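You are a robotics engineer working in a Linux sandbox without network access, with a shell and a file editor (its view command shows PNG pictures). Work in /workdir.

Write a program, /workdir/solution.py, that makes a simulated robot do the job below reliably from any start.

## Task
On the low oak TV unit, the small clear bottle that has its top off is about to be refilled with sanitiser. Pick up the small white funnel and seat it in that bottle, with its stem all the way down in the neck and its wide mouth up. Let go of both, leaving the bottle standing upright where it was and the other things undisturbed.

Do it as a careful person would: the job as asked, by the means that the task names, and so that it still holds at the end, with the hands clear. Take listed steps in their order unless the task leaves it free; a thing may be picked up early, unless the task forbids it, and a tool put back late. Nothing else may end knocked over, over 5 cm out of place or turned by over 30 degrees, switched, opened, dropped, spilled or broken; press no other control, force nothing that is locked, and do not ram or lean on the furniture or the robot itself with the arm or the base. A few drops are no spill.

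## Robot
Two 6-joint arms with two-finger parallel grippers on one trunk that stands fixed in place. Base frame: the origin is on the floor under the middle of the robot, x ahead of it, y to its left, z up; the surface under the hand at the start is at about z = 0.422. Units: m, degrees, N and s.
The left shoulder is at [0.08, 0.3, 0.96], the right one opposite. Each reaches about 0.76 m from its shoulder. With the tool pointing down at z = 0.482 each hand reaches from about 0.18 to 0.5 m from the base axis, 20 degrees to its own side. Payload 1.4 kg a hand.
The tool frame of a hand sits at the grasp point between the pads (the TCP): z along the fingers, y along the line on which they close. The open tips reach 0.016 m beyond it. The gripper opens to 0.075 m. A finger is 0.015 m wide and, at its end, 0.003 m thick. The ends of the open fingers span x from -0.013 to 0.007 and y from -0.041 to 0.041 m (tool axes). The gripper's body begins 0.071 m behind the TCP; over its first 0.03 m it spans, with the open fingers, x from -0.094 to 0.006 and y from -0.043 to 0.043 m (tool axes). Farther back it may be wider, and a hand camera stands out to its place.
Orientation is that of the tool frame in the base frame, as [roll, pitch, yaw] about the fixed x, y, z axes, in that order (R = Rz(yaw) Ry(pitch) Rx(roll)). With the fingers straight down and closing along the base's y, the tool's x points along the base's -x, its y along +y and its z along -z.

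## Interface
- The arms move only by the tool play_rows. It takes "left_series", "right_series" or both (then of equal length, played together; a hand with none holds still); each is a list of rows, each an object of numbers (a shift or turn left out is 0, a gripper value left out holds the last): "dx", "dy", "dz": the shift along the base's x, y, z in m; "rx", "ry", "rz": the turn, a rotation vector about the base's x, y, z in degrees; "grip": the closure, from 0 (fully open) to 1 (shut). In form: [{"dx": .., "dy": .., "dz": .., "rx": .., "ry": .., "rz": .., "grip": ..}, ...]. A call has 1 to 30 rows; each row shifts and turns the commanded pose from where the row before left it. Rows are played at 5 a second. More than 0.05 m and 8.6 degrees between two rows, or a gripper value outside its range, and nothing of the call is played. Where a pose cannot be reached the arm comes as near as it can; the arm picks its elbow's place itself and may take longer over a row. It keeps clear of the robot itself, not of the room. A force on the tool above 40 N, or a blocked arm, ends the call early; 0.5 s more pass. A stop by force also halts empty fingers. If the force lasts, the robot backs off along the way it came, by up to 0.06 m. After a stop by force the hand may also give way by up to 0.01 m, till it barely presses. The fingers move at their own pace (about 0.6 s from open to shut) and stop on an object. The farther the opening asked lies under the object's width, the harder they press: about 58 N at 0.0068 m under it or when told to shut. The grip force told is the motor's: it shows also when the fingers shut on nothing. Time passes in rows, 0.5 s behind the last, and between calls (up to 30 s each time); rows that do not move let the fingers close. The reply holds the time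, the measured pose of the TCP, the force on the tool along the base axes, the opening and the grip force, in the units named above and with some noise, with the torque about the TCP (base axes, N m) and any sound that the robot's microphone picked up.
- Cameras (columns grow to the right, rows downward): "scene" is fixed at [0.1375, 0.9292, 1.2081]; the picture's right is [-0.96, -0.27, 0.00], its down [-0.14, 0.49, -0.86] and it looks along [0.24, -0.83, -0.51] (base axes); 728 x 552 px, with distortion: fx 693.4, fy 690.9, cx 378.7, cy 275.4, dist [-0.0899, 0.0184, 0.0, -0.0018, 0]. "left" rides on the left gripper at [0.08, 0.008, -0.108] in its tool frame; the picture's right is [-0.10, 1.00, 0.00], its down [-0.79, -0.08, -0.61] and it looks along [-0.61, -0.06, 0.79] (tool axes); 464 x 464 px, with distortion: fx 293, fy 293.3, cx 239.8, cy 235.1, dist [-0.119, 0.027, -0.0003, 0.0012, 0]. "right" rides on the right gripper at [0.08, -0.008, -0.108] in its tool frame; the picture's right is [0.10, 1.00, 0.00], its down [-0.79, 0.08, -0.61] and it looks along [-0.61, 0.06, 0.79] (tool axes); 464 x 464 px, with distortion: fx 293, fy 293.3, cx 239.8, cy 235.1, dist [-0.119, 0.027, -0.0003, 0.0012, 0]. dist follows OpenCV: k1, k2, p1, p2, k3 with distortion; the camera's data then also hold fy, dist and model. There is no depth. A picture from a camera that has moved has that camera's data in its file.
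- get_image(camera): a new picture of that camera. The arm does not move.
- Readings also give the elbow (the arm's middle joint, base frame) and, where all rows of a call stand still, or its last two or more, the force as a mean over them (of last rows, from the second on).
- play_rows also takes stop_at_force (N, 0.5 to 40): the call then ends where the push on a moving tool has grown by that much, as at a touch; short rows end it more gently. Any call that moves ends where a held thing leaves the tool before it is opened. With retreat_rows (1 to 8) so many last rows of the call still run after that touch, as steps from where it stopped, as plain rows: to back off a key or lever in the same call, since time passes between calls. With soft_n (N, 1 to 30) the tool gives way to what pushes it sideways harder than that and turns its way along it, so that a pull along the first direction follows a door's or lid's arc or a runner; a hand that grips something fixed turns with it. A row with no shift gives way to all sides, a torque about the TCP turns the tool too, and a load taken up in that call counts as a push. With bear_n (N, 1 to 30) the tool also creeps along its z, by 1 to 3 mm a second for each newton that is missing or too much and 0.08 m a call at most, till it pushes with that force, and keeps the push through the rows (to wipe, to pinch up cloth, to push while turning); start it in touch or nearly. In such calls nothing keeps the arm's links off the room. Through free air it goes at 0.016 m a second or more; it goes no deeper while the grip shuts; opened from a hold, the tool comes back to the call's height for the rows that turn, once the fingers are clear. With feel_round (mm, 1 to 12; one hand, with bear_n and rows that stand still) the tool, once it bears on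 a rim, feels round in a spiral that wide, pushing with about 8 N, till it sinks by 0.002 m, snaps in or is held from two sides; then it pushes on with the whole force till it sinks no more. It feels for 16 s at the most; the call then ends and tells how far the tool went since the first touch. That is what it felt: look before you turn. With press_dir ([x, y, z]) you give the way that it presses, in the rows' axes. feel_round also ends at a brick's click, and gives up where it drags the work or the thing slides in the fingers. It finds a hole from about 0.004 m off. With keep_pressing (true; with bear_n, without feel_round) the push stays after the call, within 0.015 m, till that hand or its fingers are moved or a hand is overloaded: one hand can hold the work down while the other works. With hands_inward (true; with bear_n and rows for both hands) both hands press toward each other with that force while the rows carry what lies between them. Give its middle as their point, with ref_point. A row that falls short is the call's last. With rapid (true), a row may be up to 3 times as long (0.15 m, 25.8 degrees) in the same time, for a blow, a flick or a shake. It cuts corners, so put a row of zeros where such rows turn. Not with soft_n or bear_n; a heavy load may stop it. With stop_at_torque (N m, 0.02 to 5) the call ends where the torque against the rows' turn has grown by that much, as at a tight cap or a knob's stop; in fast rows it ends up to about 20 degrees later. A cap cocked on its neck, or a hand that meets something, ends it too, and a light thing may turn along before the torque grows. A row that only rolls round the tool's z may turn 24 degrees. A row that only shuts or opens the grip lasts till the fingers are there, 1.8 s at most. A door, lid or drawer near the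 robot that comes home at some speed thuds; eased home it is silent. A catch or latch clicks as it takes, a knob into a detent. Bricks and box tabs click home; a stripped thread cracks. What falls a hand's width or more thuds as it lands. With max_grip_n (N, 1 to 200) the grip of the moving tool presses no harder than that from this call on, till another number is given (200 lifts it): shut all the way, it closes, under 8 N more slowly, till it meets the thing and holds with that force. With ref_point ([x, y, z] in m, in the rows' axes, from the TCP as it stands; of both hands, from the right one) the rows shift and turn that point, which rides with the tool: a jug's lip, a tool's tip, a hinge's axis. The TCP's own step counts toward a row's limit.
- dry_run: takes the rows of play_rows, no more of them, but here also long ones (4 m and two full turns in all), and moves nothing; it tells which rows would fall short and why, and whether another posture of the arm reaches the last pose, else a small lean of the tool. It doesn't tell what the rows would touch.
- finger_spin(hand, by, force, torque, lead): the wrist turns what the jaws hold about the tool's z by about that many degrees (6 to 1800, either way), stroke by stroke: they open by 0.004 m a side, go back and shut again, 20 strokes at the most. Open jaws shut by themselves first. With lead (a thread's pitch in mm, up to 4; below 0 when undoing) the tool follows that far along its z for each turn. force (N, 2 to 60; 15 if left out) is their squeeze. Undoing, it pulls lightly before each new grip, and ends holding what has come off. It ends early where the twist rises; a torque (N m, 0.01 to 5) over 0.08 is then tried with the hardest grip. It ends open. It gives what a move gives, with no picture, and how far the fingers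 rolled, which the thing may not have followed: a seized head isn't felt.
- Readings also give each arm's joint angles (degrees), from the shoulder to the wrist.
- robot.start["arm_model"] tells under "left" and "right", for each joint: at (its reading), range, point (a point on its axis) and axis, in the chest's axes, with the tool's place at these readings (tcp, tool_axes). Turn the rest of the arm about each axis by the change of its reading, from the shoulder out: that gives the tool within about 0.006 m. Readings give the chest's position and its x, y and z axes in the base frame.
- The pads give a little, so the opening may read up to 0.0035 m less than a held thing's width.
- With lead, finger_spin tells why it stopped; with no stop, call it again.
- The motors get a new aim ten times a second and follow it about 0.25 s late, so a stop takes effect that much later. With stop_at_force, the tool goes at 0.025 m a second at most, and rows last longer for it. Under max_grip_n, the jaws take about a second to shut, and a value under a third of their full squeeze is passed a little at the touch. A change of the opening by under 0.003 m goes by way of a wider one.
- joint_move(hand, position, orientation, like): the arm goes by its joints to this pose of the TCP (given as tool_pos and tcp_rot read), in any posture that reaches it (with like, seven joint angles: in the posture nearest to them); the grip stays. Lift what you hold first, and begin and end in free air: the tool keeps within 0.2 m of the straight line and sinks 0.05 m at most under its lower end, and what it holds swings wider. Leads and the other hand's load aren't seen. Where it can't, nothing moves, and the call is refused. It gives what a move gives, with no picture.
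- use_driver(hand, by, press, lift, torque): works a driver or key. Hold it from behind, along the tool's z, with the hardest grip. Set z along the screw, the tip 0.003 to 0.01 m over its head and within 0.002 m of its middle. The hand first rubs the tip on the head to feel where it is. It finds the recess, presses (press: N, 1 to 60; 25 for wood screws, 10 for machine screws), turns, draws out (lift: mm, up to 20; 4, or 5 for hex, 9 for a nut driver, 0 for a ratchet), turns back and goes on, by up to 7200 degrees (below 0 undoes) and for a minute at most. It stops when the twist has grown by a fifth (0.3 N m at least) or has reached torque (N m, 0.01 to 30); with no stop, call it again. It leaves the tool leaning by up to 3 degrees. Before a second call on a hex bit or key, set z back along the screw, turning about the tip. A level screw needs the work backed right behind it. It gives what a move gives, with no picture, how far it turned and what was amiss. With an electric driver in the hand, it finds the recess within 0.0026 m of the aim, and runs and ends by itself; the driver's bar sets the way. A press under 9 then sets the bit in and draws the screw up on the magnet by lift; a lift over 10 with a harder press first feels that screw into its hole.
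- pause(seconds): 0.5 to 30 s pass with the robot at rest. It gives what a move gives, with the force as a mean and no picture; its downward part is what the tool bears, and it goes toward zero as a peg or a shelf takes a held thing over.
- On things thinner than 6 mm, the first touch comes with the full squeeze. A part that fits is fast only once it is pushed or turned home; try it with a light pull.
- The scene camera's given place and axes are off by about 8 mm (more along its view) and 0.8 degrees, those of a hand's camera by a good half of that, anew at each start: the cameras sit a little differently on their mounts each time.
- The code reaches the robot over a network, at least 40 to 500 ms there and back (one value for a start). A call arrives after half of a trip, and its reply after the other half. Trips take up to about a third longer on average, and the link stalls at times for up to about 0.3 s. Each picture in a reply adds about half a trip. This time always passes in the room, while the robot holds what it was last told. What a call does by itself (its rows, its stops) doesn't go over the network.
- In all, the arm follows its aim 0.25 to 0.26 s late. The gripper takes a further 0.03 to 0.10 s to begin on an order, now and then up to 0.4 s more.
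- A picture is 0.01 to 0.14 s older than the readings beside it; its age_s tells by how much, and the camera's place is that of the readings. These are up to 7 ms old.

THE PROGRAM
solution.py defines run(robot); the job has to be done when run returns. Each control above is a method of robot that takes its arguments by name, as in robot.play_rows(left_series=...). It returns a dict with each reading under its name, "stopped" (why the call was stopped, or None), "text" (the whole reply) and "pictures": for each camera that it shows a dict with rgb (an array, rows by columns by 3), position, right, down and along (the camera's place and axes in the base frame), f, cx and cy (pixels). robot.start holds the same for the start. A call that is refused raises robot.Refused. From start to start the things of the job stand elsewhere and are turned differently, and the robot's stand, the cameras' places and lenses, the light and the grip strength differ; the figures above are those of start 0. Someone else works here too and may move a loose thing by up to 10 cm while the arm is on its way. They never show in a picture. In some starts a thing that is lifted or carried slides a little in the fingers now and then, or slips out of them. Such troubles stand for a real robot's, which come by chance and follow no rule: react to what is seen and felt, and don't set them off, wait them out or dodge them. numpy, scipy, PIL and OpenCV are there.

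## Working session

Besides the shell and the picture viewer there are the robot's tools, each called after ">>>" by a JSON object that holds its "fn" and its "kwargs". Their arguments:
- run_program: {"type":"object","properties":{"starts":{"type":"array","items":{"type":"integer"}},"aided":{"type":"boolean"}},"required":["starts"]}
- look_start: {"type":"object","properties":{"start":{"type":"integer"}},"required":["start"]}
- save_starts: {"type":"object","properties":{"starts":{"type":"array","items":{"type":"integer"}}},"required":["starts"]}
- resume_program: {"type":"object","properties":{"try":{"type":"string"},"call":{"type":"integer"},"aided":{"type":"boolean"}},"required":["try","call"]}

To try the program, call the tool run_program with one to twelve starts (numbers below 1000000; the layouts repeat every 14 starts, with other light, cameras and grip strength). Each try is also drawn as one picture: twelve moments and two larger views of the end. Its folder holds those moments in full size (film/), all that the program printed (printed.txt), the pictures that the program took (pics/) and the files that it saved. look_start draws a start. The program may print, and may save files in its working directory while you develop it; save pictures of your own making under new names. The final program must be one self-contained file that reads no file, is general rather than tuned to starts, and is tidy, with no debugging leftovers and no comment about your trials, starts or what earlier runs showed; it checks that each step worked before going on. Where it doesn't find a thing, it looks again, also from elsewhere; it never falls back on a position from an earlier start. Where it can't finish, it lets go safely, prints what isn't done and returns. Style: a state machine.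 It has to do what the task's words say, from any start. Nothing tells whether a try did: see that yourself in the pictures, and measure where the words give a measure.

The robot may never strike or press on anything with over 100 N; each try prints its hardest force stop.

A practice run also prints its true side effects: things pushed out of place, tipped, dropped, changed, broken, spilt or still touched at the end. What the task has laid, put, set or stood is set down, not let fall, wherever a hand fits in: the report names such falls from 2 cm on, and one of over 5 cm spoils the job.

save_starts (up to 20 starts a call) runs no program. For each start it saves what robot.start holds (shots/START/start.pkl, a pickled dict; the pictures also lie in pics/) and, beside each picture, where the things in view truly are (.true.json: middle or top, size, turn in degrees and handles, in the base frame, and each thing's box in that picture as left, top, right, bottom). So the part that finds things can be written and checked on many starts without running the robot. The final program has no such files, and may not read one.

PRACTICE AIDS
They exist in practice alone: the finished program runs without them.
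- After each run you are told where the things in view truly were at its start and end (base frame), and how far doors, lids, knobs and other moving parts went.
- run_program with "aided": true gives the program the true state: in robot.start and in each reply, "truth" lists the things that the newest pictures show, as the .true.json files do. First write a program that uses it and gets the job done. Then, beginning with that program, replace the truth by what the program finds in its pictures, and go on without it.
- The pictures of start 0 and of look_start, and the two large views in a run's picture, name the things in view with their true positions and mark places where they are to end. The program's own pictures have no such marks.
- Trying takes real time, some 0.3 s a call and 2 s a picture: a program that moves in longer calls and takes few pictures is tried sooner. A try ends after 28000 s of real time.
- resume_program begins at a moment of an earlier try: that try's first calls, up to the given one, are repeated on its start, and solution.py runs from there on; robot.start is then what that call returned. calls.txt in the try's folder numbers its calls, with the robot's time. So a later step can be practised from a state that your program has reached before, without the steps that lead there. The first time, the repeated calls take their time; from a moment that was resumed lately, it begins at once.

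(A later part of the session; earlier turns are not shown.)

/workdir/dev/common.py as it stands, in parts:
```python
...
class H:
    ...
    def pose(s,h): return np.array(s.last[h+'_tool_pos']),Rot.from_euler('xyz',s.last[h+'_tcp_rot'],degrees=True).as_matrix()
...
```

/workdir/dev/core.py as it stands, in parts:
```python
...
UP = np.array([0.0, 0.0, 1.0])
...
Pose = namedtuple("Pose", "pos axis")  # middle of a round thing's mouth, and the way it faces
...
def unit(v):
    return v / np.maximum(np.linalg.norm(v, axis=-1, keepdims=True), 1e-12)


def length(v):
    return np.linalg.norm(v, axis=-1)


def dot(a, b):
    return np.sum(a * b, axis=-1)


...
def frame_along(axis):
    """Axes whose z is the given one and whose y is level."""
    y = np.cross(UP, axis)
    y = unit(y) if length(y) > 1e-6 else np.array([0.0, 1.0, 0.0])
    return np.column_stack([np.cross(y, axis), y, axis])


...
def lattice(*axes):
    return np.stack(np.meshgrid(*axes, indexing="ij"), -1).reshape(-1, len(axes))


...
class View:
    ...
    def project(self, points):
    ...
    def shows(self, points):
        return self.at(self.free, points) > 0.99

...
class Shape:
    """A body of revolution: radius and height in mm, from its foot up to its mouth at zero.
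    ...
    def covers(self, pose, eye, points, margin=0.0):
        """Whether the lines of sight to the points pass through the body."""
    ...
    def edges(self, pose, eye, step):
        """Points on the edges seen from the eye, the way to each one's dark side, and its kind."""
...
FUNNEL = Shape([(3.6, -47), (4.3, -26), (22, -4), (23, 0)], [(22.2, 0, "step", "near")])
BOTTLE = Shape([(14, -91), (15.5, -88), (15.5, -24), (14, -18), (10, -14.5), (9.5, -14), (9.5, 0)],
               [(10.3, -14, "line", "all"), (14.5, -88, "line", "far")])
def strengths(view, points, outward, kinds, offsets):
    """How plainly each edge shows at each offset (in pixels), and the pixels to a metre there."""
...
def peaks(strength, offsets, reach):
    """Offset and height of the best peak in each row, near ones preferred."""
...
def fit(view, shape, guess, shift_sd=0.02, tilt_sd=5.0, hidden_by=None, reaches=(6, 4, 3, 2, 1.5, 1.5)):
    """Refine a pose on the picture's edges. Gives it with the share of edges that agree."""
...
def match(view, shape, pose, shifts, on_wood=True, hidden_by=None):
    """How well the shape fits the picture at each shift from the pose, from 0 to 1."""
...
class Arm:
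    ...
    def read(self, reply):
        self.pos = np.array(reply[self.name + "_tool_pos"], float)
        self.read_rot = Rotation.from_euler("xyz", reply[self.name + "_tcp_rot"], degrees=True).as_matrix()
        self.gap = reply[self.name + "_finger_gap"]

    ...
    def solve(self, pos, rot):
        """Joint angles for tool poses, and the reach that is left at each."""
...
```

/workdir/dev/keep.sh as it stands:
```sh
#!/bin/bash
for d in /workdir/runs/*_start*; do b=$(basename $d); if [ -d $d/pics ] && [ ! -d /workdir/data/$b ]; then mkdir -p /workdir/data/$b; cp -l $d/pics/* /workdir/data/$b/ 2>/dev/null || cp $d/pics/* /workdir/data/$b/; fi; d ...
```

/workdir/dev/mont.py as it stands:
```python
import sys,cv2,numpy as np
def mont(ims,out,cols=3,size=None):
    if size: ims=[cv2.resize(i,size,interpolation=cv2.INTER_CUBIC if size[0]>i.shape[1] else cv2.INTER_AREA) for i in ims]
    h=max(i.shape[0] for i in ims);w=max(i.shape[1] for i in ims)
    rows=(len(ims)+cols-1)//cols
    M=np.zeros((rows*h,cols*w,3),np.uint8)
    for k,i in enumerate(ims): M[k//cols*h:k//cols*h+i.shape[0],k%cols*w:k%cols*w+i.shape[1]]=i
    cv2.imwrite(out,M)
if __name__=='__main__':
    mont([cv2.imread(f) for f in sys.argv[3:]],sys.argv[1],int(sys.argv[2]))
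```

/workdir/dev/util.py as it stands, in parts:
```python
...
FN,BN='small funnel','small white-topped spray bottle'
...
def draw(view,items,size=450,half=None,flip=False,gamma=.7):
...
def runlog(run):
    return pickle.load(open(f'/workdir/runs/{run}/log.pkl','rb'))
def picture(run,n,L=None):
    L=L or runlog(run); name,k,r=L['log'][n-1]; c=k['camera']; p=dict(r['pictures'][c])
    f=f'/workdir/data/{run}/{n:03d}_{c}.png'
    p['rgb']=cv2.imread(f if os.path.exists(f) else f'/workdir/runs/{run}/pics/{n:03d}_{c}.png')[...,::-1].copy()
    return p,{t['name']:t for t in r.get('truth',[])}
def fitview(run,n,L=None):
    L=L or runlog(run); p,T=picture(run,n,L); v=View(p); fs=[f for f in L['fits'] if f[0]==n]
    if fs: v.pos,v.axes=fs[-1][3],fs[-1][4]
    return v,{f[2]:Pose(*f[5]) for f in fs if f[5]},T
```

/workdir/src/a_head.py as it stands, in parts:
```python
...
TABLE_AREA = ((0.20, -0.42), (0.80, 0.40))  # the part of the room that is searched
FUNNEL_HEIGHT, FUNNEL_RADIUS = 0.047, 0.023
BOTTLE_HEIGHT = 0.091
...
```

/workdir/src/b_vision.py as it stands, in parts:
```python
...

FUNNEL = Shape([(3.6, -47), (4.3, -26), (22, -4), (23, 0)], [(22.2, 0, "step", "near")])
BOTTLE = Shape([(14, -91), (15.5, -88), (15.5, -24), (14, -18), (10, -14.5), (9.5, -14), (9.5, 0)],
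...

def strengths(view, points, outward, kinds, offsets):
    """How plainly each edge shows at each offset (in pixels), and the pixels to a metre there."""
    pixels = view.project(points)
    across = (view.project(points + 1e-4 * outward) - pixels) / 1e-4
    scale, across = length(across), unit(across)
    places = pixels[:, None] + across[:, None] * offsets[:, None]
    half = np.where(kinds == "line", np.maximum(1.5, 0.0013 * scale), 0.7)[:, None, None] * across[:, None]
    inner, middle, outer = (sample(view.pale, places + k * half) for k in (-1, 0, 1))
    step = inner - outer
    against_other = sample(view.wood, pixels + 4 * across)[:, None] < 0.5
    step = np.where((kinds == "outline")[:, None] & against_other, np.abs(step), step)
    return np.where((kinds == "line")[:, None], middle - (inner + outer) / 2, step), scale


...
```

View /tmp/a.png

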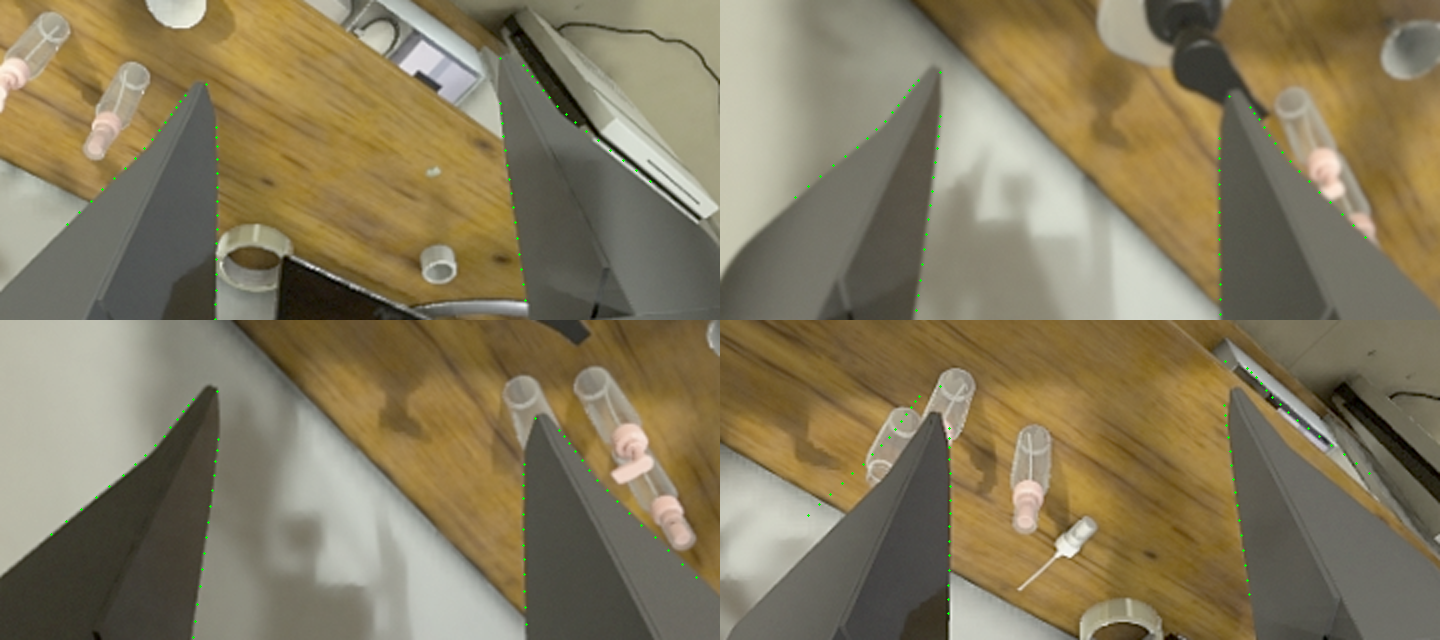

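```bash
cd /workdir; head -16 runs/006_start0/calls.txt | tr '\n' ';'; python3 - <<'E'
p='dev/util.py'; s=open(p).read()
s=s.replace("""    f=f'/workdir/data/{run}/{n:03d}_{c}.png'
    p['rgb']=cv2.imread(f if os.path.exists(f) else f'/workdir/runs/{run}/pics/{n:03d}_{c}.png')[...,::-1].copy()
""","""    fs=glob.glob(f'/workdir/data/{run}/*.png') or glob.glob(f'/workdir/runs/{run}/pics/*.png')
    fs=sorted(fs,key=lambda f:int(os.path.basename(f).split('_')[0]))
    total=sum(x[0]=='get_image' for x in L['log']); i=sum(x[0]=='get_image' for x in L['log'][:n-1])
    f=fs[len(fs)-total+i]; assert f.endswith(c+'.png'),f
    p['rgb']=cv2.imread(f)[...,::-1].copy()
""")
open(p,'w').write(s)
E
cd dev; rm /tmp/a.png; python3 - <<'E'
from util import *
run='006_start0'; ims=[]
for n in(37,39,41):
    v,P,T=fitview(run,n)
    ims.append(draw(v,[(FUNNEL,P['F']),(BOTTLE,P['B'])],size=640,flip=True))
for n in(37,39,41):
    v,P,T=fitview(run,n)
    c=v.project(P['B'].pos-UP*.035); k=-4
    M=np.array([[k,0,320-k*c[0]],[0,k,320-k*c[1]]])
    ims.append(cv2.warpAffine((255*(v.rgb/255)**.7).astype(np.uint8)[...,::-1].copy(),M,(640,640),flags=cv2.INTER_CUBIC))
mont(ims,'/tmp/a.png',3)
E
```

```text
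1 2.4 s play_rows;2 2.5 s get_image;3 6.3 s play_rows;4 6.4 s get_image;5 10.1 s play_rows;6 10.1 s get_image;7 13.9 s play_rows;8 16.9 s play_rows;9 16.9 s get_image;10 20.3 s play_rows;11 20.4 s get_image;12 27.4 s play_rows;13 27.4 s get_image;14 32.0 s play_rows;15 32.1 s get_image;16 33.6 s play_rows;
```

View /tmp/a.png

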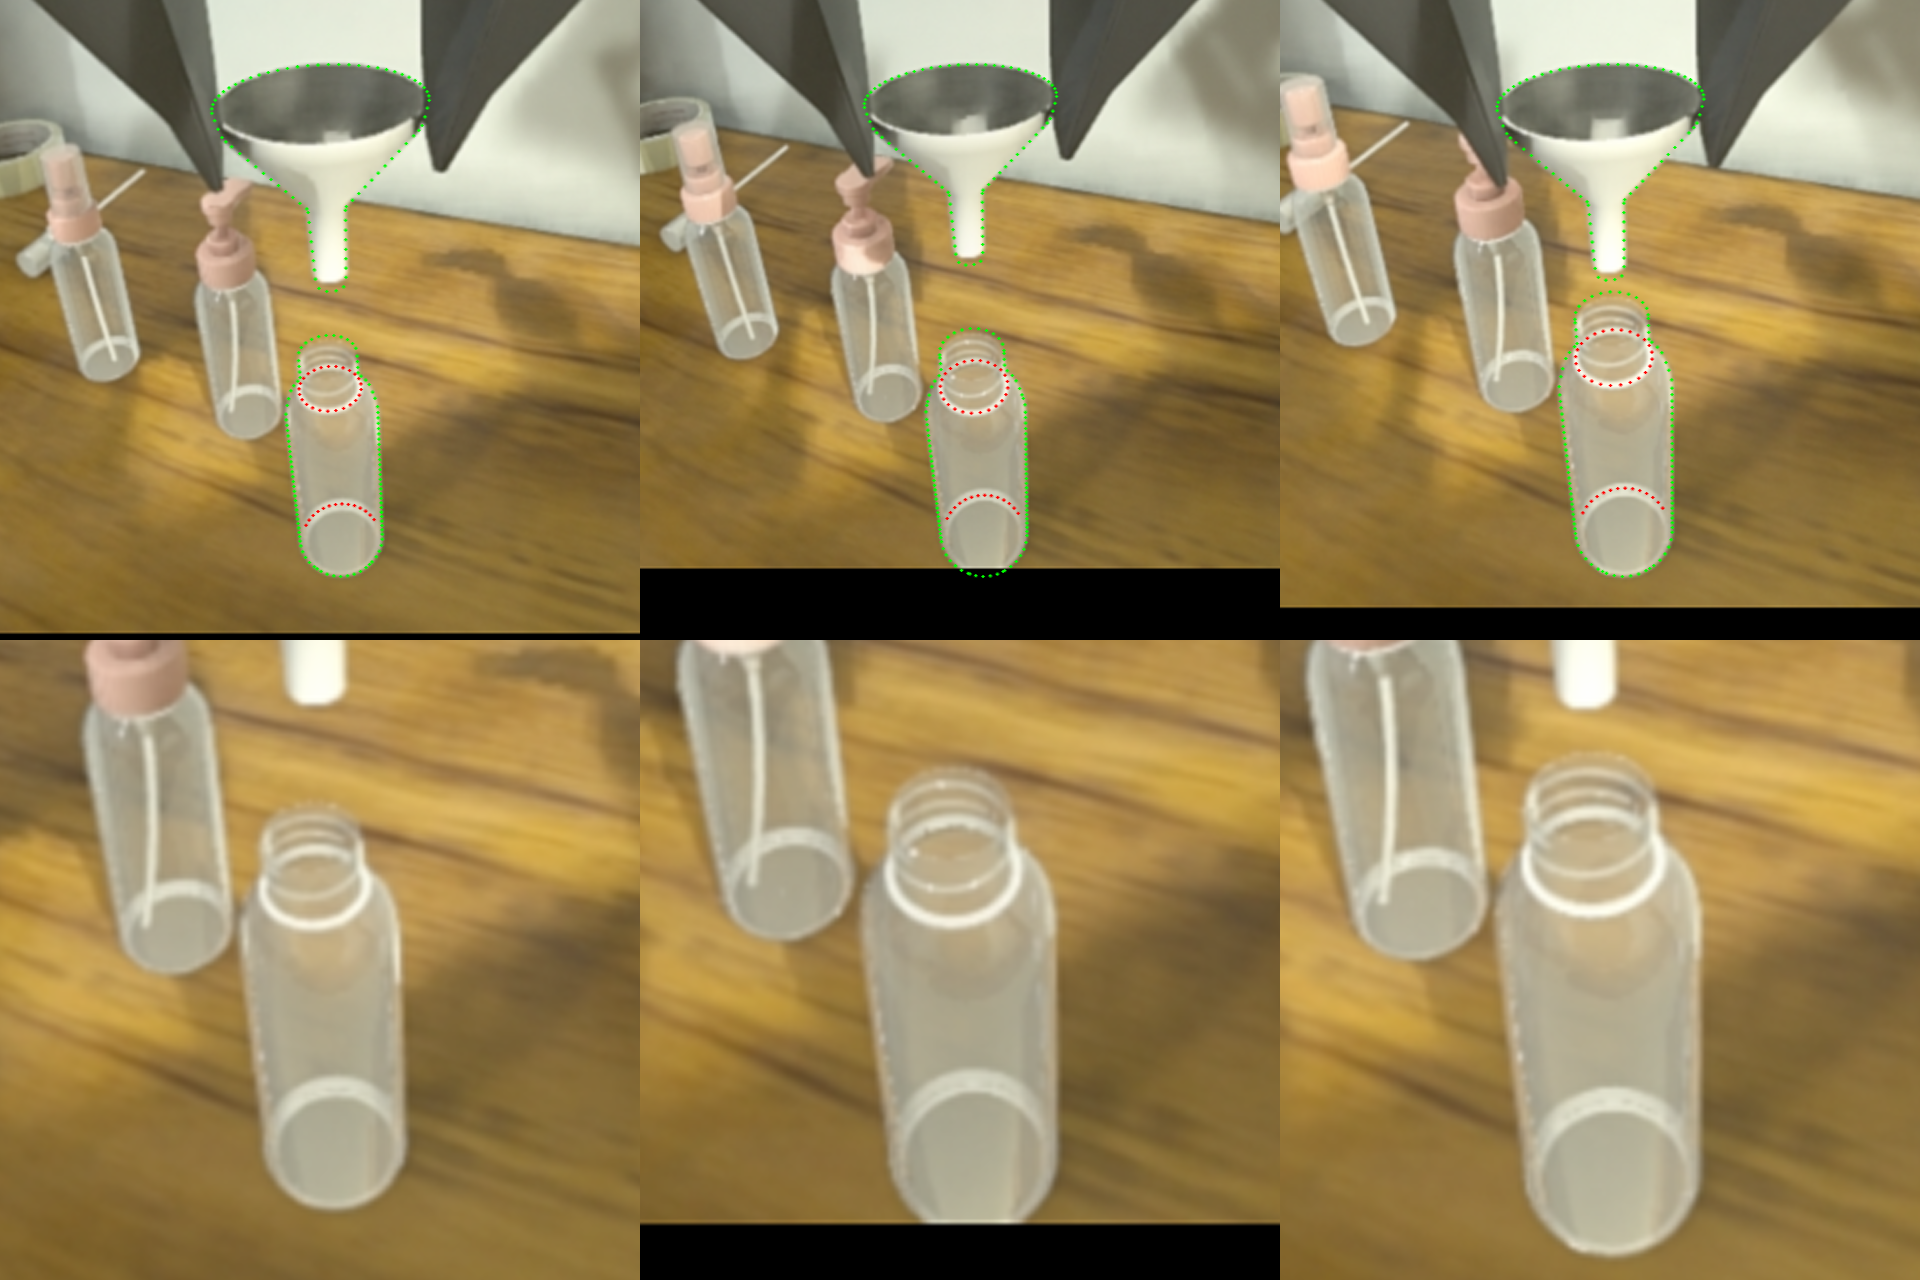

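```bash
cd /workdir/dev; cat >> util.py <<'E'
def crop(v,point,k=4,size=480,gamma=.8,flip=True):
    c=v.project(point); k=-k if flip else k
    M=np.array([[k,0,size/2-k*c[0]],[0,k,size/2-k*c[1]]])
    return cv2.warpAffine((255*(v.rgb/255)**gamma).astype(np.uint8)[...,::-1].copy(),M,(size,size),flags=cv2.INTER_CUBIC)
E
python3 - <<'E'
from util import *
ims=[]
for run,n,k in(('006_start0',32,4),('006_start0',41,4),('006_start7',13,4.5),('006_start7',19,4),('006_start5',32,3),('006_start6',15,1.2)):
    try:
        v,P,T=fitview(run,n); ims.append(crop(v,P['F'].pos-P['F'].axis*.02,k))
    except Exception as e: print(run,n,e)
mont(ims,'/tmp/a.png',3)
E
cut -c1-170 ../runs/006_start7/trace.txt | head -60 | grep -v room
```

```text
006_start7 19 'F'
== survey call 0 t=0 left [442.6 288.4 829.6] gap 75.0 held None
== choose call 11 t=22 left [310.2 330.5 799.8] gap 75.0 held None
  plan ('left', 49, '[504.5 7.1 534.0][0.0 0.0]')
== approach call 11 t=22 left [310.2 330.5 799.8] gap 75.0 held None
  #13 find_near F 0.75 [599.4 188.8 469.3][-4.2 -0.2] d[-15.2 12.8 0.3]  TF[602.0 188.0 445.0] t0 z[422.0 469.0] TB[499.0 15.0 467.0] t0
== survey call 13 t=30 left [573.6 183.6 541.7] gap 75.0 held None
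== choose call 24 t=53 left [312.9 328.8 798.8] gap 75.0 held None
  plan ('left', 49, '[495.8 7.1 534.0][0.0 0.0]')
== approach call 24 t=53 left [312.9 328.8 798.8] gap 75.0 held None
  #26 find_near F 0.75 [594.9 188.8 468.0][-1.1 -0.7] d[-6.6 18.1 -1.0]  TF[602.0 188.0 445.0] t0 z[422.0 469.0] TB[499.0 15.0 467.0] t0
== reach call 26 t=61 left [561.0 177.2 545.1] gap 75.0 held None
  #28 track F 0.88 [593.6 191.6 467.0][1.0 -0.0] d[0.2 3.7 -0.2]  TF[602.0 188.0 445.0] t0 z[422.0 469.0] TB[499.0 15.0 467.0] t0
  #30 track F 0.86 [594.1 192.7 466.5][-0.2 0.3] d[-0.3 1.1 -0.9]  TF[602.0 188.0 445.0] t0 z[422.0 469.0] TB[499.0 15.0 467.0] t0
  #32 track F 0.66 [594.4 192.5 465.2][-0.0 0.3] d[0.4 -0.3 -1.2]  TF[602.0 188.0 445.0] t0 z[422.0 469.0] TB[499.0 15.0 467.0] t0
== grip call 32 t=68 left [587.6 194.1 464.6] gap 75.0 held None
  #34 track F 0.63 [594.3 192.6 465.2][-0.8 -0.7] d[-1.0 0.7 -0.0]  TF[603.0 189.0 446.0] t1 z[422.0 469.0] TB[499.0 15.0 467.0] t0
== carry call 35 t=74 left [587.8 194.6 483.9] gap 46.1 held [-4.8 0.1 3.4][-37.0 -1.0]v
  #37 track F 0.82 [461.3 31.5 612.6][0.3 -0.2] d[2.2 -1.1 -0.7]  TF[467.0 32.0 593.0] t0 z[569.0 617.0] TB[499.0 15.0 467.0] t0
  #37 find_near B 0.74 [500.2 11.0 509.2][1.8 -1.0] d[12.4 -13.3 -3.8]  TF[467.0 32.0 593.0] t0 z[569.0 617.0] TB[499.0 15.0 467.0] t0
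== choose call 37 t=80 left [453.5 34.5 612.8] gap 46.1 held [-6.2 -0.2 5.6][-37.4 -1.1]v
  plan ('left', 41, '[503.3 9.1 532.1][0.0 -0.0]')
== carry call 37 t=80 left [453.5 34.5 612.8] gap 46.1 held [-6.2 -0.2 5.6][-37.4 -1.1]v
  #39 track F 0.77 [473.0 14.7 611.2][0.4 -0.4] d[-0.5 0.0 0.1]  TF[480.0 16.0 591.0] t2 z[567.0 616.0] TB[499.0 15.0 467.0] t0
  #39 find_near B 0.83 [503.9 10.5 508.3][2.0 -0.7] d[0.6 1.4 -2.8]  TF[480.0 16.0 591.0] t2 z[567.0 616.0] TB[499.0 15.0 467.0] t0
== insert call 39 t=82 left [465.2 16.2 611.4] gap 46.1 held [-5.9 -0.3 5.2][-37.5 -1.2]v
  #41 track F 0.80 [506.5 8.5 589.9][-0.3 0.2] d[-0.2 0.0 0.1]  TF[512.0 7.0 569.0] t3 z[544.0 594.0] TB[499.0 15.0 467.0] t0
  #41 track B 0.79 [507.2 12.6 507.9][-0.7 0.5] d[-0.2 3.4 -1.9]  TF[512.0 7.0 569.0] t3 z[544.0 594.0] TB[499.0 15.0 467.0] t0
  insert {'height': 0.06, 'miss': '[-0.5 -4.3 35.0]', 'funnel': '[506.5 8.5 589.9][-0.3 0.2]'}
  #43 track F 0.81 [507.3 12.1 567.6][-0.1 0.0] d[0.1 -0.0 -0.0]  TF[512.0 11.0 547.0] t3 z[522.0 572.0] TB[499.0 15.0 467.0] t0
  #43 track B 0.84 [506.9 12.4 507.6][0.1 0.1] d[-0.3 -0.2 -0.3]  TF[512.0 11.0 547.0] t3 z[522.0 572.0] TB[499.0 15.0 467.0] t0
  insert {'height': 0.04, 'miss': '[0.4 -0.3 13.1]', 'funnel': '[507.3 12.1 567.6][-0.1 0.0]'}
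  #45 track F 0.86 [511.2 8.6 555.4][3.2 1.4] d[-2.6 0.5 1.0]  TF[514.0 8.0 535.0] t18 z[503.0 567.0] TB[496.0 13.0 468.0] t3
  #45 track B 0.80 [501.0 9.1 507.5][-2.5 -2.1] d[-6.0 -3.3 -0.0]  TF[514.0 8.0 535.0] t18 z[503.0 567.0] TB[496.0 13.0 468.0] t3
  insert {'height': 0.02, 'miss': '[8.0 -1.5 6.9]', 'funnel': '[511.2 8.6 555.4][3.2 1.4]'}
  #52 track F 0.54 [493.6 13.5 553.8][6.2 1.9] d[-10.0 2.8 4.4]  TF[501.0 11.0 530.0] t32 z[494.0 567.0] TB[487.0 15.0 469.0] t14
  #52 track B 0.58 [490.0 9.3 509.2][-9.4 -1.8] d[-11.0 0.2 1.7]  TF[501.0 11.0 530.0] t32 z[494.0 567.0] TB[487.0 15.0 469.0] t14
  insert {'height': 0.02, 'miss': '[-0.8 2.8 3.8]', 'funnel': '[493.6 13.5 553.8][6.2 1.9]'}
  #56 track F 0.48 [490.3 12.2 556.3][2.2 3.9] d[-4.0 1.2 1.6]  TF[502.0 9.0 531.0] t31 z[494.0 568.0] TB[488.0 15.0 469.0] t13
== choose call 58 t=108 left [481.5 15.4 629.9] gap 45.7 held [0.5 0.7 -7.4][-41.1 1.2]v
  plan ('left', 46, '[490.0 9.3 530.2][0.0 0.0]')
== carry call 58 t=108 left [481.5 15.4 629.9] gap 45.7 held [0.5 0.7 -7.4][-41.1 1.2]v
  #60 track F 0.52 [452.6 14.3 608.1][-3.1 0.3] d[-4.7 0.9 1.4]  TF[469.0 15.0 585.0] t26 z[550.0 620.0] TB[498.0 15.0 467.0] t0
  #60 find_near B 0.77 [507.6 9.4 508.9][0.5 0.0] d[17.6 0.1 -0.4]  TF[469.0 15.0 585.0] t26 z[550.0 620.0] TB[498.0 15.0 467.0] t0
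== insert call 60 t=110 left [462.9 12.2 601.8] gap 45.7 held [2.9 1.1 -11.8][-38.6 1.2]v
  #62 track F 0.54 [505.9 10.6 588.5][-0.0 -0.4] d[-1.1 0.1 0.2]  TF[520.0 8.0 564.0] t30 z[528.0 599.0] TB[498.0 15.0 467.0] t0
  #62 track B 0.70 [507.1 13.7 506.7][-1.0 0.5] d[-1.2 4.3 -2.5]  TF[520.0 8.0 564.0] t30 z[528.0 599.0] TB[498.0 15.0 467.0] t0
  insert {'height': 0.06, 'miss': '[-1.2 -2.8 34.8]', 'funnel': '[505.9 10.6 588.5][-0.0 -0.4]'}
  #64 track F 0.54 [510.9 12.7 567.8][-1.0 0.0] d[1.9 -0.3 -0.5]  TF[523.0 10.0 543.0] t29 z[508.0 579.0] TB[498.0 15.0 467.0] t0
  #64 track B 0.77 [505.8 13.6 506.7][-1.6 0.3] d[-1.3 -0.2 0.0]  TF[523.0 10.0 543.0] t29 z[508.0 579.0] TB[498.0 15.0 467.0] t0
  insert {'height': 0.04, 'miss': '[5.9 -0.9 14.1]', 'funnel': '[510.9 12.7 567.8][-1.0 0.0]'}
  #70 track F 0.50 [506.6 14.4 564.1][-1.4 1.3] d[0.1 0.6 -0.8]  TF[518.0 12.0 540.0] t31 z[504.0 576.0] TB[498.0 15.0 467.0] t0
  #70 track B 0.81 [505.6 13.0 506.6][-0.4 -0.0] d[-0.2 -0.5 -0.1]  TF[518.0 12.0 540.0] t31 z[504.0 576.0] TB[498.0 15.0 467.0] t0
  insert {'height': 0.04, 'miss': '[2.2 0.3 10.5]', 'funnel': '[506.6 14.4 564.1][-1.4 1.3]'}
  #73 track F 0.51 [503.9 14.6 563.6][-0.5 1.7] d[-0.9 0.3 0.3]  TF[516.0 12.0 539.0] t31 z[503.0 575.0] TB[498.0 15.0 467.0] t0
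  #73 track B 0.79 [505.5 12.6 507.0][-0.5 0.0] d[-0.1 -0.4 0.4]  TF[516.0 12.0 539.0] t31 z[503.0 575.0] TB[498.0 15.0 467.0] t0
  insert {'height': 0.04, 'miss': '[-1.3 0.6 9.6]', 'funnel': '[503.9 14.6 563.6][-0.5 1.7]'}
  #80 track F 0.48 [506.6 13.9 564.4][-1.2 1.6] d[0.9 -0.2 -0.3]  TF[518.0 11.0 540.0] t31 z[504.0 576.0] TB[498.0 15.0 467.0] t0
== choose call 82 t=140 left [497.9 12.7 638.4] gap 45.7 held [3.5 1.8 -11.2][-37.0 2.2]v
```

View /tmp/a.png

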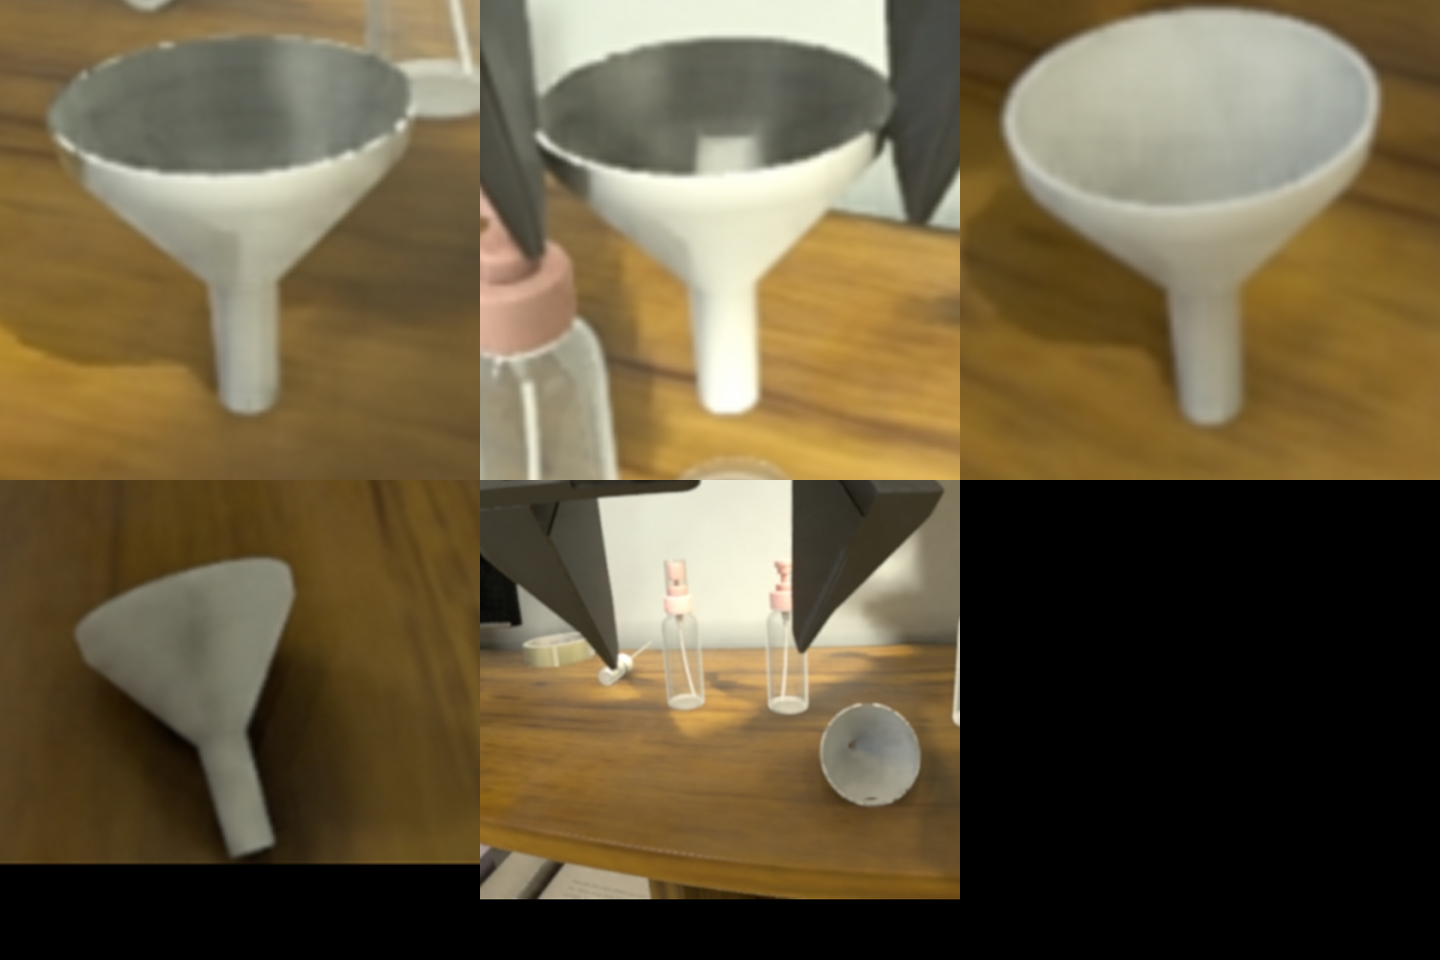

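```bash
cd /workdir/dev; cat > calib.py <<'E'
from util import *
def gather(runs,kind,minagree=.6):
    out=[]
    for run in runs:
        L=runlog(run)
        for n in sorted({f[0] for f in L['fits'] if f[2]==kind and f[6]>minagree}):
            v,P,T=fitview(run,n,L)
            if FN in T and 5<T[FN]['tilt']<60: continue
            if kind=='B' and T.get(BN,{}).get('tilt',9)>1: continue
            v.free=(v.rgb.mean(2)>-1).astype(np.float32); v.free[:2]=0;v.free[-2:]=0;v.free[:,:2]=0;v.free[:,-2:]=0
            out.append([v,P[kind],P.get('F') if kind=='B' else None,run,n,T,P])
    return out
def refine(shape,data,fixed,iters=6):
    prof=shape.profile*1000; rings=[list((r*1000,z*1000,k,a)) for r,z,k,a in shape.rings]
    for it in range(iters):
        sh=Shape(prof,rings); m=len(prof)+len(rings); H=np.zeros((2*m,2*m)); g=np.zeros(2*m); ag=[]
        for d in data:
            v=d[0]; pose,a=fit(v,sh,d[1],hidden_by=d[2],reaches=(3,2,1.5,1.5)); d[1]=pose; ag.append(a)
            P,N,K=sh.edges(pose,v.pos,.0012); keep=v.shows(P)
            if d[2] is not None: keep&=~FUNNEL.covers(d[2],v.pos,P,.003)
            P,N,K=P[keep],N[keep],K[keep]; reach=4 if it<2 else 2
            offs=np.arange(-reach-.5,reach+.51,.5); S,sc=strengths(v,P,N,K,offs); miss,h=peaks(S,offs,reach)
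            w=np.clip(h/max(np.median(h),4),0,1)**2/(1+(miss/(reach/3))**2)
            z=(P-pose.pos)@pose.axis; rad=P-pose.pos-z[:,None]*pose.axis; r=length(rad); rad=unit(rad); rz=np.c_[r,z]*1000
            W=np.zeros((len(P),m))
            for i,(q,k) in enumerate(zip(rz,K)):
                if k=='outline':
                    D=np.diff(prof,axis=0); s=np.clip(dot(q-prof[:-1],D)/dot(D,D),0,1); j=length(prof[:-1]+s[:,None]*D-q).argmin(); W[i,j]=1-s[j]; W[i,j+1]=s[j]
                else: W[i,len(prof)+np.argmin([np.hypot(a[0]-q[0],a[1]-q[1]) for a in rings])]=1
            Js=np.stack([W*dot(N,rad)[:,None],W*(N@pose.axis)[:,None]],-1).reshape(len(P),-1)*sc[:,None]/1000
            Jp=np.column_stack([N,np.cross(P-pose.pos,N)@frame_along(pose.axis)[:,:2]])*sc[:,None]
            sw=np.sqrt(w)[:,None]; Q=np.linalg.qr(Jp*sw)[0]; A=Js*sw; A-=Q@(Q.T@A); H+=A.T@A; g+=A.T@(miss*sw[:,0])
        pri=np.full(2*m,3.0); pri[fixed]=1e9
        x=np.linalg.solve(H+np.diag(pri),g).reshape(-1,2); prof=prof+x[:len(prof)]
        for a,dx in zip(rings,x[len(prof):]): a[0]+=dx[0]; a[1]+=dx[1]
        print(it,np.round(np.mean(ag),3),prof.round(2).tolist(),[(round(a[0],2),round(a[1],2)) for a in rings])
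    return Shape(prof,rings)
E
python3 - <<'E'
from calib import *
runs=['006_start%d'%s for s in(0,1,4,5,6,7)]
F=gather(runs,'F'); B=gather(runs,'B',.7); print(len(F),len(B))
fs=refine(Shape([(3.7,-47),(4.4,-27),(23.6,-4),(24,0)],[(23,0,'step','near')]),F,[6,7])
bs=refine(BOTTLE,B[:24],[2,15,13])
pickle.dump((fs.profile,fs.rings,bs.profile,bs.rings),open('/tmp/sh.pkl','wb'))
E
```

```text
42 15
0 0.744 [[4.13, -47.28], [4.83, -27.11], [22.86, -4.57], [24.0, 0.0]] [(np.float64(22.76), np.float64(0.46))]
1 0.867 [[4.23, -47.55], [4.93, -27.17], [22.69, -5.01], [24.0, 0.0]] [(np.float64(22.83), np.float64(0.52))]
2 0.873 [[4.23, -47.57], [4.91, -27.13], [22.72, -4.97], [24.0, 0.0]] [(np.float64(22.86), np.float64(0.61))]
3 0.874 [[4.23, -47.58], [4.91, -27.13], [22.73, -4.95], [24.0, 0.0]] [(np.float64(22.88), np.float64(0.64))]
4 0.873 [[4.23, -47.59], [4.91, -27.14], [22.73, -4.96], [24.0, 0.0]] [(np.float64(22.89), np.float64(0.65))]
5 0.874 [[4.23, -47.59], [4.91, -27.14], [22.74, -4.94], [24.0, 0.0]] [(np.float64(22.89), np.float64(0.65))]
0 0.797 [[14.38, -91.11], [15.5, -88.66], [15.66, -23.94], [14.1, -18.77], [10.24, -14.23], [10.26, -14.0], [9.22, -0.0]] [(np.float64(10.06), np.float64(-14.0)), (np.float64(13.32), np.float64(-88.87))]
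1 0.877 [[14.42, -91.02], [15.5, -88.71], [15.71, -24.01], [14.42, -19.69], [10.62, -13.98], [10.5, -13.98], [9.09, -0.0]] [(np.float64(10.03), np.float64(-14.0)), (np.float64(13.04), np.float64(-89.42))]
2 0.894 [[14.46, -90.96], [15.5, -88.74], [15.71, -24.18], [14.65, -20.22], [10.6, -13.99], [10.52, -13.63], [9.02, -0.0]] [(np.float64(10.01), np.float64(-14.0)), (np.float64(13.11), np.float64(-89.76))]
3 0.9 [[14.53, -90.91], [15.5, -88.79], [15.71, -24.39], [14.8, -20.57], [10.77, -14.19], [10.53, -13.58], [8.98, -0.0]] [(np.float64(10.0), np.float64(-14.0)), (np.float64(13.19), np.float64(-89.99))]
4 0.897 [[14.59, -90.87], [15.5, -88.86], [15.72, -24.58], [14.9, -20.83], [10.92, -14.38], [10.54, -13.28], [8.96, -0.0]] [(np.float64(9.99), np.float64(-14.0)), (np.float64(13.25), np.float64(-90.16))]
5 0.902 [[14.63, -90.84], [15.5, -88.91], [15.72, -24.75], [14.96, -20.98], [11.06, -14.59], [10.53, -13.06], [8.95, -0.0]] [(np.float64(9.99), np.float64(-14.0)), (np.float64(13.3), np.float64(-90.29))]
```

```bash
cd /workdir/dev; cat > t_scale.py <<'E'
from calib import *
from scipy.optimize import least_squares
def true_mouth(t,kind):
    c=np.array(t['centre']); lo,hi=t['foot_top_z']
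    return np.r_[c[:2],(.469 if lo<.424 else (lo+hi)/2+.0235) if kind=='F' else .513]
def scales(runs,FS,BS,verbose=True):
    CAP=Shape(np.vstack([BS.profile[:4]*1000,[(10.5,-14.5),(11,0)]]),[(r*1000,z*1000,k,a) for r,z,k,a in BS.rings[1:]])
    rows=[]
    for v,pose,_,run,n,T,P in gather(runs,'F',.6):
        if FN not in T or T[FN]['tilt']>4 or T.get(BN,{}).get('tilt',0)>0: continue
        f,a=fit(v,FS,pose)
        if a<.7: continue
        tf=true_mouth(T[FN],'F'); found=[('F',f.pos-v.pos,tf)]
        for name in(BN,'small pink-topped lotion bottle','small pink-topped spray bottle'):
            if name not in T: continue
            tb=true_mouth(T[name],'B'); g=Pose(f.pos+tb-tf,UP); sh=BS if name==BN else CAP
            if v.shows(g.pos-UP*np.linspace(0,.09,10)[:,None]).mean()<.8: continue
            st=np.arange(-.015,.015,.001); S=lattice(st,st,[0.])@frame_along(unit(g.pos-v.pos)).T
            sc=match(v,sh,g,S,on_wood=False,hidden_by=f); b,a=fit(v,sh,Pose(g.pos+S[sc.argmax()],UP),hidden_by=f)
            if a>(.75 if name==BN else .62): found.append(('B' if name==BN else 'C',b.pos-v.pos,tb))
        if len(found)>1: rows.append((run,n,found))
    def res(x,show=False):
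        out=[]
        for run,n,found in rows:
            s={'F':x[0],'B':x[1],'C':x[2]}
            A=np.array([s[k]*e for k,e,t in found]); Bt=np.array([t for k,e,t in found])
            A0,B0=A-A.mean(0),Bt-Bt.mean(0)
            # small rotation, weakly held near zero
            J=np.vstack([-np.cross(np.eye(3),a).T*-1 for a in A0]); y=(B0-A0).ravel()
            w=np.linalg.solve(J.T@J+np.diag([1/.015,1/.015,1/.05])**2*.0007**2,J.T@y); r=y-J@w
            out+=list(r*1000)+list(w*.7/np.array([.015,.015,.05]))
            if show: print(run,n,[k for k,e,t in found],[round(length(e)*1000) for k,e,t in found],r*1000,np.degrees(w))
        return np.array(out)
    sol=least_squares(res,[1,1,1],loss='soft_l1'); res(sol.x,verbose)
    print(sol.x.round(4).tolist(),np.sqrt(np.diag(np.linalg.inv(sol.jac.T@sol.jac))).round(4).tolist())
if __name__=='__main__':
    FS=Shape([(4.23,-47.6),(4.9,-27.1),(22.74,-4.95),(24,0)],[(22.9,.6,'step','near')])
    BS=Shape([(14.6,-90.9),(15.5,-88.9),(15.7,-24.6),(14.9,-20.8),(10.6,-14.2),(9.1,0)],[(10,-14,'line','all'),(13.3,-90.2,'line','far')])
    scales(['006_start%d'%s for s in(0,1,4,5,6,7)],FS,BS)
E
python3 t_scale.py
```

```text
006_start0 13 ['F', 'C'] [201, 268] [ 0.1 -0.8  0.8 -0.1  0.8 -0.8] [1.8 0.3 0.3]
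006_start0 26 ['F', 'C', 'C'] [202, 271, 291] [ 3.9 -1.8  1.4  2.6 -0.4 -0.4 -6.5  2.2 -1. ] [ 1.5 -1.7  1.5]
006_start0 28 ['F', 'C', 'C'] [183, 257, 266] [-1.5  1.7 -0.7 -0.4 -0.8  0.7  2.  -0.9  0.1] [-0.6  1.3 -0.1]
006_start0 30 ['F', 'C', 'C'] [165, 253, 255] [-2.7 -0.4 -0.5 -1.9  2.3 -0.9  4.6 -1.9  1.4] [-0.   0.6 -1.3]
006_start0 32 ['F', 'C', 'C'] [153, 249, 249] [-1.9 -2.1  0.3 -1.8  3.7 -0.6  3.7 -1.7  0.3] [-0.6  2.1 -1.9]
006_start0 34 ['F', 'C'] [153, 246] [ 0.2 -1.1  0.5 -0.2  1.1 -0.5] [ 0.5  0.1 -0.2]
006_start0 37 ['F', 'B', 'C', 'C'] [155, 232, 285, 335] [ 0.4 -0.3 -0.4 -0.3 -0.1 -0.  -0.8  0.4  0.7  0.7 -0.  -0.2] [ 0.6  0.4 -0.8]
006_start0 39 ['F', 'B', 'C', 'C'] [155, 190, 242, 295] [ 1.3 -0.1 -0.   0.   0.3 -0.1 -0.7  0.5  0.1 -0.6 -0.8  0. ] [ 0.3  2.1 -0.5]
006_start0 41 ['F', 'B', 'C', 'C'] [155, 176, 232, 285] [ 0.8 -0.7  0.6  0.   0.4 -0.3 -1.1  0.7  0.1  0.2 -0.4 -0.4] [ 0.3  2.1 -0.6]
006_start1 13 ['F', 'C', 'C'] [191, 257, 298] [-1.6  1.4  0.1  2.7 -1.2 -0.4 -1.1 -0.3  0.3] [2.4 1.6 3.5]
006_start1 15 ['F', 'C', 'C'] [173, 256, 292] [-1.   0.7 -0.2  1.  -0.8  0.2  0.   0.1  0.1] [0.6 0.7 2.3]
006_start1 17 ['F', 'C'] [155, 241] [-2.5  1.6 -0.9  2.5 -1.6  0.9] [0.6 1.1 2.4]
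006_start1 19 ['F', 'C'] [147, 255] [ 4.1 -2.7  1.8 -4.1  2.7 -1.8] [-0.4 -0.5  1.6]
006_start1 25 ['F', 'C'] [146, 254] [ 3.7 -2.5  2.  -3.7  2.5 -2. ] [-0.   0.1  1.4]
006_start1 29 ['F', 'C'] [142, 250] [ 3.9 -2.6  2.  -3.9  2.6 -2. ] [-0.1  0.   1.4]
006_start1 32 ['F', 'C'] [145, 256] [ 4.5 -3.   2.2 -4.5  3.  -2.2] [-0.2 -0.2  1.6]
006_start1 34 ['F', 'C'] [146, 255] [ 4.  -2.7  2.1 -4.   2.7 -2.1] [-0.1 -0.   1.3]
006_start1 37 ['F', 'B'] [147, 221] [-0.1 -0.1  0.6  0.1  0.1 -0.6] [ 0.9 -0.1  2. ]
006_start1 41 ['F', 'B'] [147, 158] [ 0.1 -0.2  0.6 -0.1  0.2 -0.6] [0.2 0.2 0.4]
006_start1 48 ['F', 'B'] [147, 158] [ 0.4 -0.2  0.6 -0.4  0.2 -0.6] [0.2 0.5 0.8]
006_start1 50 ['F', 'B'] [147, 158] [ 0.2 -0.1  0.7 -0.2  0.1 -0.7] [-0.   0.3  0.5]
006_start1 55 ['F', 'B'] [147, 143] [ 0.4 -0.5  0.6 -0.4  0.5 -0.6] [0.3 0.3 0.6]
006_start4 13 ['F', 'C'] [197, 265] [-0.4  1.4 -0.4  0.4 -1.4  0.4] [0.4 0.2 3.7]
006_start5 14 ['F', 'B', 'C', 'C'] [188, 250, 229, 289] [ 1.1 -1.3  0.7  0.2  0.3 -0.3 -2.9 -0.1  0.8  1.6  1.  -1.2] [-1.6  2.2  0.8]
006_start6 13 ['F', 'B', 'C', 'C'] [198, 279, 272, 280] [-5.6  0.9 -0.9 -1.4 -0.3 -0.  -0.3 -0.3 -1.1  7.3 -0.3  2.1] [ 2.2  3.  -0.1]
006_start7 13 ['F', 'C'] [182, 240] [ 0.  -0.7  0.3 -0.   0.7 -0.3] [0.1 0.1 2.5]
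006_start7 26 ['F', 'C'] [191, 242] [-0.1  0.6 -0.2  0.1 -0.6  0.2] [0.1 0.1 2.1]
006_start7 28 ['F', 'C'] [173, 239] [-0.1  0.3  0.   0.1 -0.3 -0. ] [0.5 0.1 1.2]
006_start7 30 ['F', 'C'] [154, 229] [-0.1  0.8 -0.   0.1 -0.8  0. ] [0.7 0.2 1.8]
006_start7 37 ['F', 'B', 'C', 'C'] [147, 220, 269, 314] [-2.4  0.6  2.4 -0.4  0.2 -0.2  2.7 -0.8 -1.7  0.1 -0.1 -0.5] [-0.4 -0.1  0.9]
006_start7 39 ['F', 'B', 'C'] [147, 210, 308] [-1.1 -0.5  0.9 -0.3  0.1  0.3  1.3  0.4 -1.2] [0.  1.6 0.3]
006_start7 41 ['F', 'C', 'C'] [147, 220, 272] [-0.6 -0.5  1.8  0.6  0.9 -1.   0.1 -0.4 -0.8] [0.1 2.6 0.8]
006_start7 43 ['F', 'C', 'C'] [147, 212, 265] [ 0.2 -0.3  1.3  0.4  0.9 -0.8 -0.6 -0.7 -0.5] [0.1 2.8 0.8]
[1.0036, 0.9984, 1.0051] [0.0052, 0.0039, 0.0026]
```

```bash
cd /workdir; python3 - <<'E'
p='src/b_vision.py'; s=open(p).read()
i=s.index('FUNNEL = Shape('); j=s.index('def strengths')
s=s[:i]+'''FUNNEL = Shape([(4.2, -47.5), (4.9, -27.1), (22.7, -5), (24, 0)], [(22.9, 0.6, "step", "near")])
BOTTLE = Shape([(14.6, -90.9), (15.5, -88.9), (15.7, -24.6), (14.9, -20.8), (10.6, -14.2), (9.1, 0)],
               [(10, -14, "line", "all"), (13.3, -90.2, "line", "far")])


'''+s[j:]
open(p,'w').write(s)
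p='src/a_head.py'; s=open(p).read()
s=s.replace('0.047, 0.023','0.0475, 0.024')
open(p,'w').write(s)
E
cat > solution.py <<'E'
def run(robot):
    def show(r,tag):
        t=[t for t in r.get('truth',[]) if t['name']=='small funnel']
        print(tag,r.get('clock'),r.get('left_tool_pos'),t and (t[0]['centre'],t[0]['tilt'],t[0]['yaw']))
    show(robot.get_image(camera='scene'),'pic')
    last=None
    for i in range(10):
        r=robot.play_rows(left_series=[{'dz':-0.004,'dy':-0.0008}]); show(r,'move')
        for k in range(3):
            r=robot.get_image(camera='scene')
            t=[t for t in r.get('truth',[]) if t['name']=='small funnel']
            if t and t[0]['centre']!=last: show(r,'pic'); last=t[0]['centre']
E
```

```text
(no output)
```

>>> {"fn": "resume_program", "kwargs": {"try": "005_start0", "call": 13, "aided": true}}

```text
start 0: the program ran to its end; ended at 38 s after 41 calls; force stops 0; side effects: funnel tipped; funnel was dragged, not carried; picture: runs/007_start0/film.png
truly, at the start (base frame, m): small funnel middle [0.536, 0.137, 0.445], turned -7.0 degrees; small white-topped spray bottle middle [0.486, -0.017, 0.467], turned -60.0 degrees; large black pump head middle [0.409, -0.158, 0.654], slid to -0.0 (shut 0.0, open 0.014); large black pump top middle [0.405, -0.163, 0.531], turned 165.0 degrees; large black-topped pump bottle middle [0.405, -0.163, 0.52], turned 165.0 degrees; small pink pump middle [0.565, -0.005, 0.533], slid to -0.0 (shut 0.0, open 0.006); pink pump top middle [0.561, -0.001, 0.474], turned -41.0 degrees; small pink-topped lotion bottle middle [0.561, -0.001, 0.467], turned -41.0 degrees; pink spray button middle [0.623, 0.057, 0.533], slid to -0.0 (shut 0.0, open 0.005); clear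 spray cover middle [0.623, 0.057, 0.529], turned -35.0 degrees; pink spray top middle [0.623, 0.057, 0.475], turned -35.0 degrees; small pink-topped spray bottle middle [0.623, 0.057, 0.467], turned -35.0 degrees
truly, at the end (base frame, m): small funnel middle [0.495, 0.076, 0.435], turned -11.0 degrees; small white-topped spray bottle middle [0.486, -0.017, 0.467], turned -60.0 degrees; pink spray top middle [0.623, 0.057, 0.475], turned -35.0 degrees; clear spray cover middle [0.623, 0.057, 0.529], turned -35.0 degrees; pink spray button middle [0.623, 0.057, 0.533], slid to -0.0 (shut 0.0, open 0.005); small pink-topped spray bottle middle [0.623, 0.057, 0.467], turned -35.0 degrees; pink pump top middle [0.561, -0.001, 0.474], turned -41.0 degrees; small pink pump middle [0.565, -0.005, 0.533], slid to -0.0 (shut 0.0, open 0.006); small pink-topped lotion bottle middle [0.561, -0.001, 0.467], turned -41.0 degrees; white spray button middle [0.725, 0.092, 0.432], slid to -0.0 (shut 0.0, open 0.005); clear spray cover middle [0.728, 0.089, 0.432], turned -135.0 degrees; large black pump head middle [0.409, -0.158, 0.654], slid to -0.0 (shut 0.0, open 0.014); white spray top middle [0.766, 0.05, 0.436], turned -135.0 degrees; large black pump top middle [0.405, -0.163, 0.531], turned 165.0 degrees; large black-topped pump bottle middle [0.405, -0.163, 0.52], turned 165.0 degrees; crumpled tape scrap middle [0.785, 0.341, 0.424], turned -85.0 degrees
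truly, parts that move: large black pump head slides from 0 (shut) to 14 (open) mm: -0 at the start, -0 to -0 on the way, -0 at the end; small pink pump slides from 0 (shut) to 6 (open) mm: -0 at the start, -0 to -0 on the way, -0 at the end; pink spray button slides from 0 (shut) to 5 (open) mm: -0 at the start, -0 to -0 on the way, -0 at the end; white spray button slides from 0 (shut) to 5 (open) mm: -0 at the start, -0 to -0 on the way, -0 at the end
pic None None ([0.536, 0.137, 0.445], 0, -7.0)
move 28.1 [0.5121, 0.1507, 0.5464] ([0.536, 0.137, 0.445], 0, -7.0)
pic None None ([0.536, 0.137, 0.445], 0, -7.0)
move 29.2 [0.5119, 0.1497, 0.5428] ([0.536, 0.137, 0.445], 0, -7.0)
move 30.2 [0.5109, 0.1485, 0.5382] ([0.536, 0.137, 0.445], 0, -7.0)
move 31.3 [0.5108, 0.1477, 0.5351] ([0.536, 0.137, 0.445], 0, -7.0)
move 32.3 [0.5121, 0.1465, 0.5319] ([0.536, 0.137, 0.445], 0, -7.0)
move 33.4 [0.5113, 0.1453, 0.5277] ([0.504, 0.083, 0.437], 62, -19.0)
pic None None ([0.503, 0.082, 0.438], 57, -9.0)
pic None None ([0.498, 0.077, 0.436], 65, -9.0)
pic None None ([0.495, 0.076, 0.435], 67, -11.0)
move 34.4 [0.5115, 0.1446, 0.5238] ([0.495, 0.076, 0.435], 67, -11.0)
move 35.4 [0.5116, 0.1438, 0.5192] ([0.495, 0.076, 0.435], 67, -11.0)
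move 36.5 [0.5125, 0.1431, 0.5154] ([0.495, 0.076, 0.435], 67, -11.0)
move 37.5 [0.5122, 0.141, 0.5117] ([0.495, 0.076, 0.435], 67, -11.0)
```

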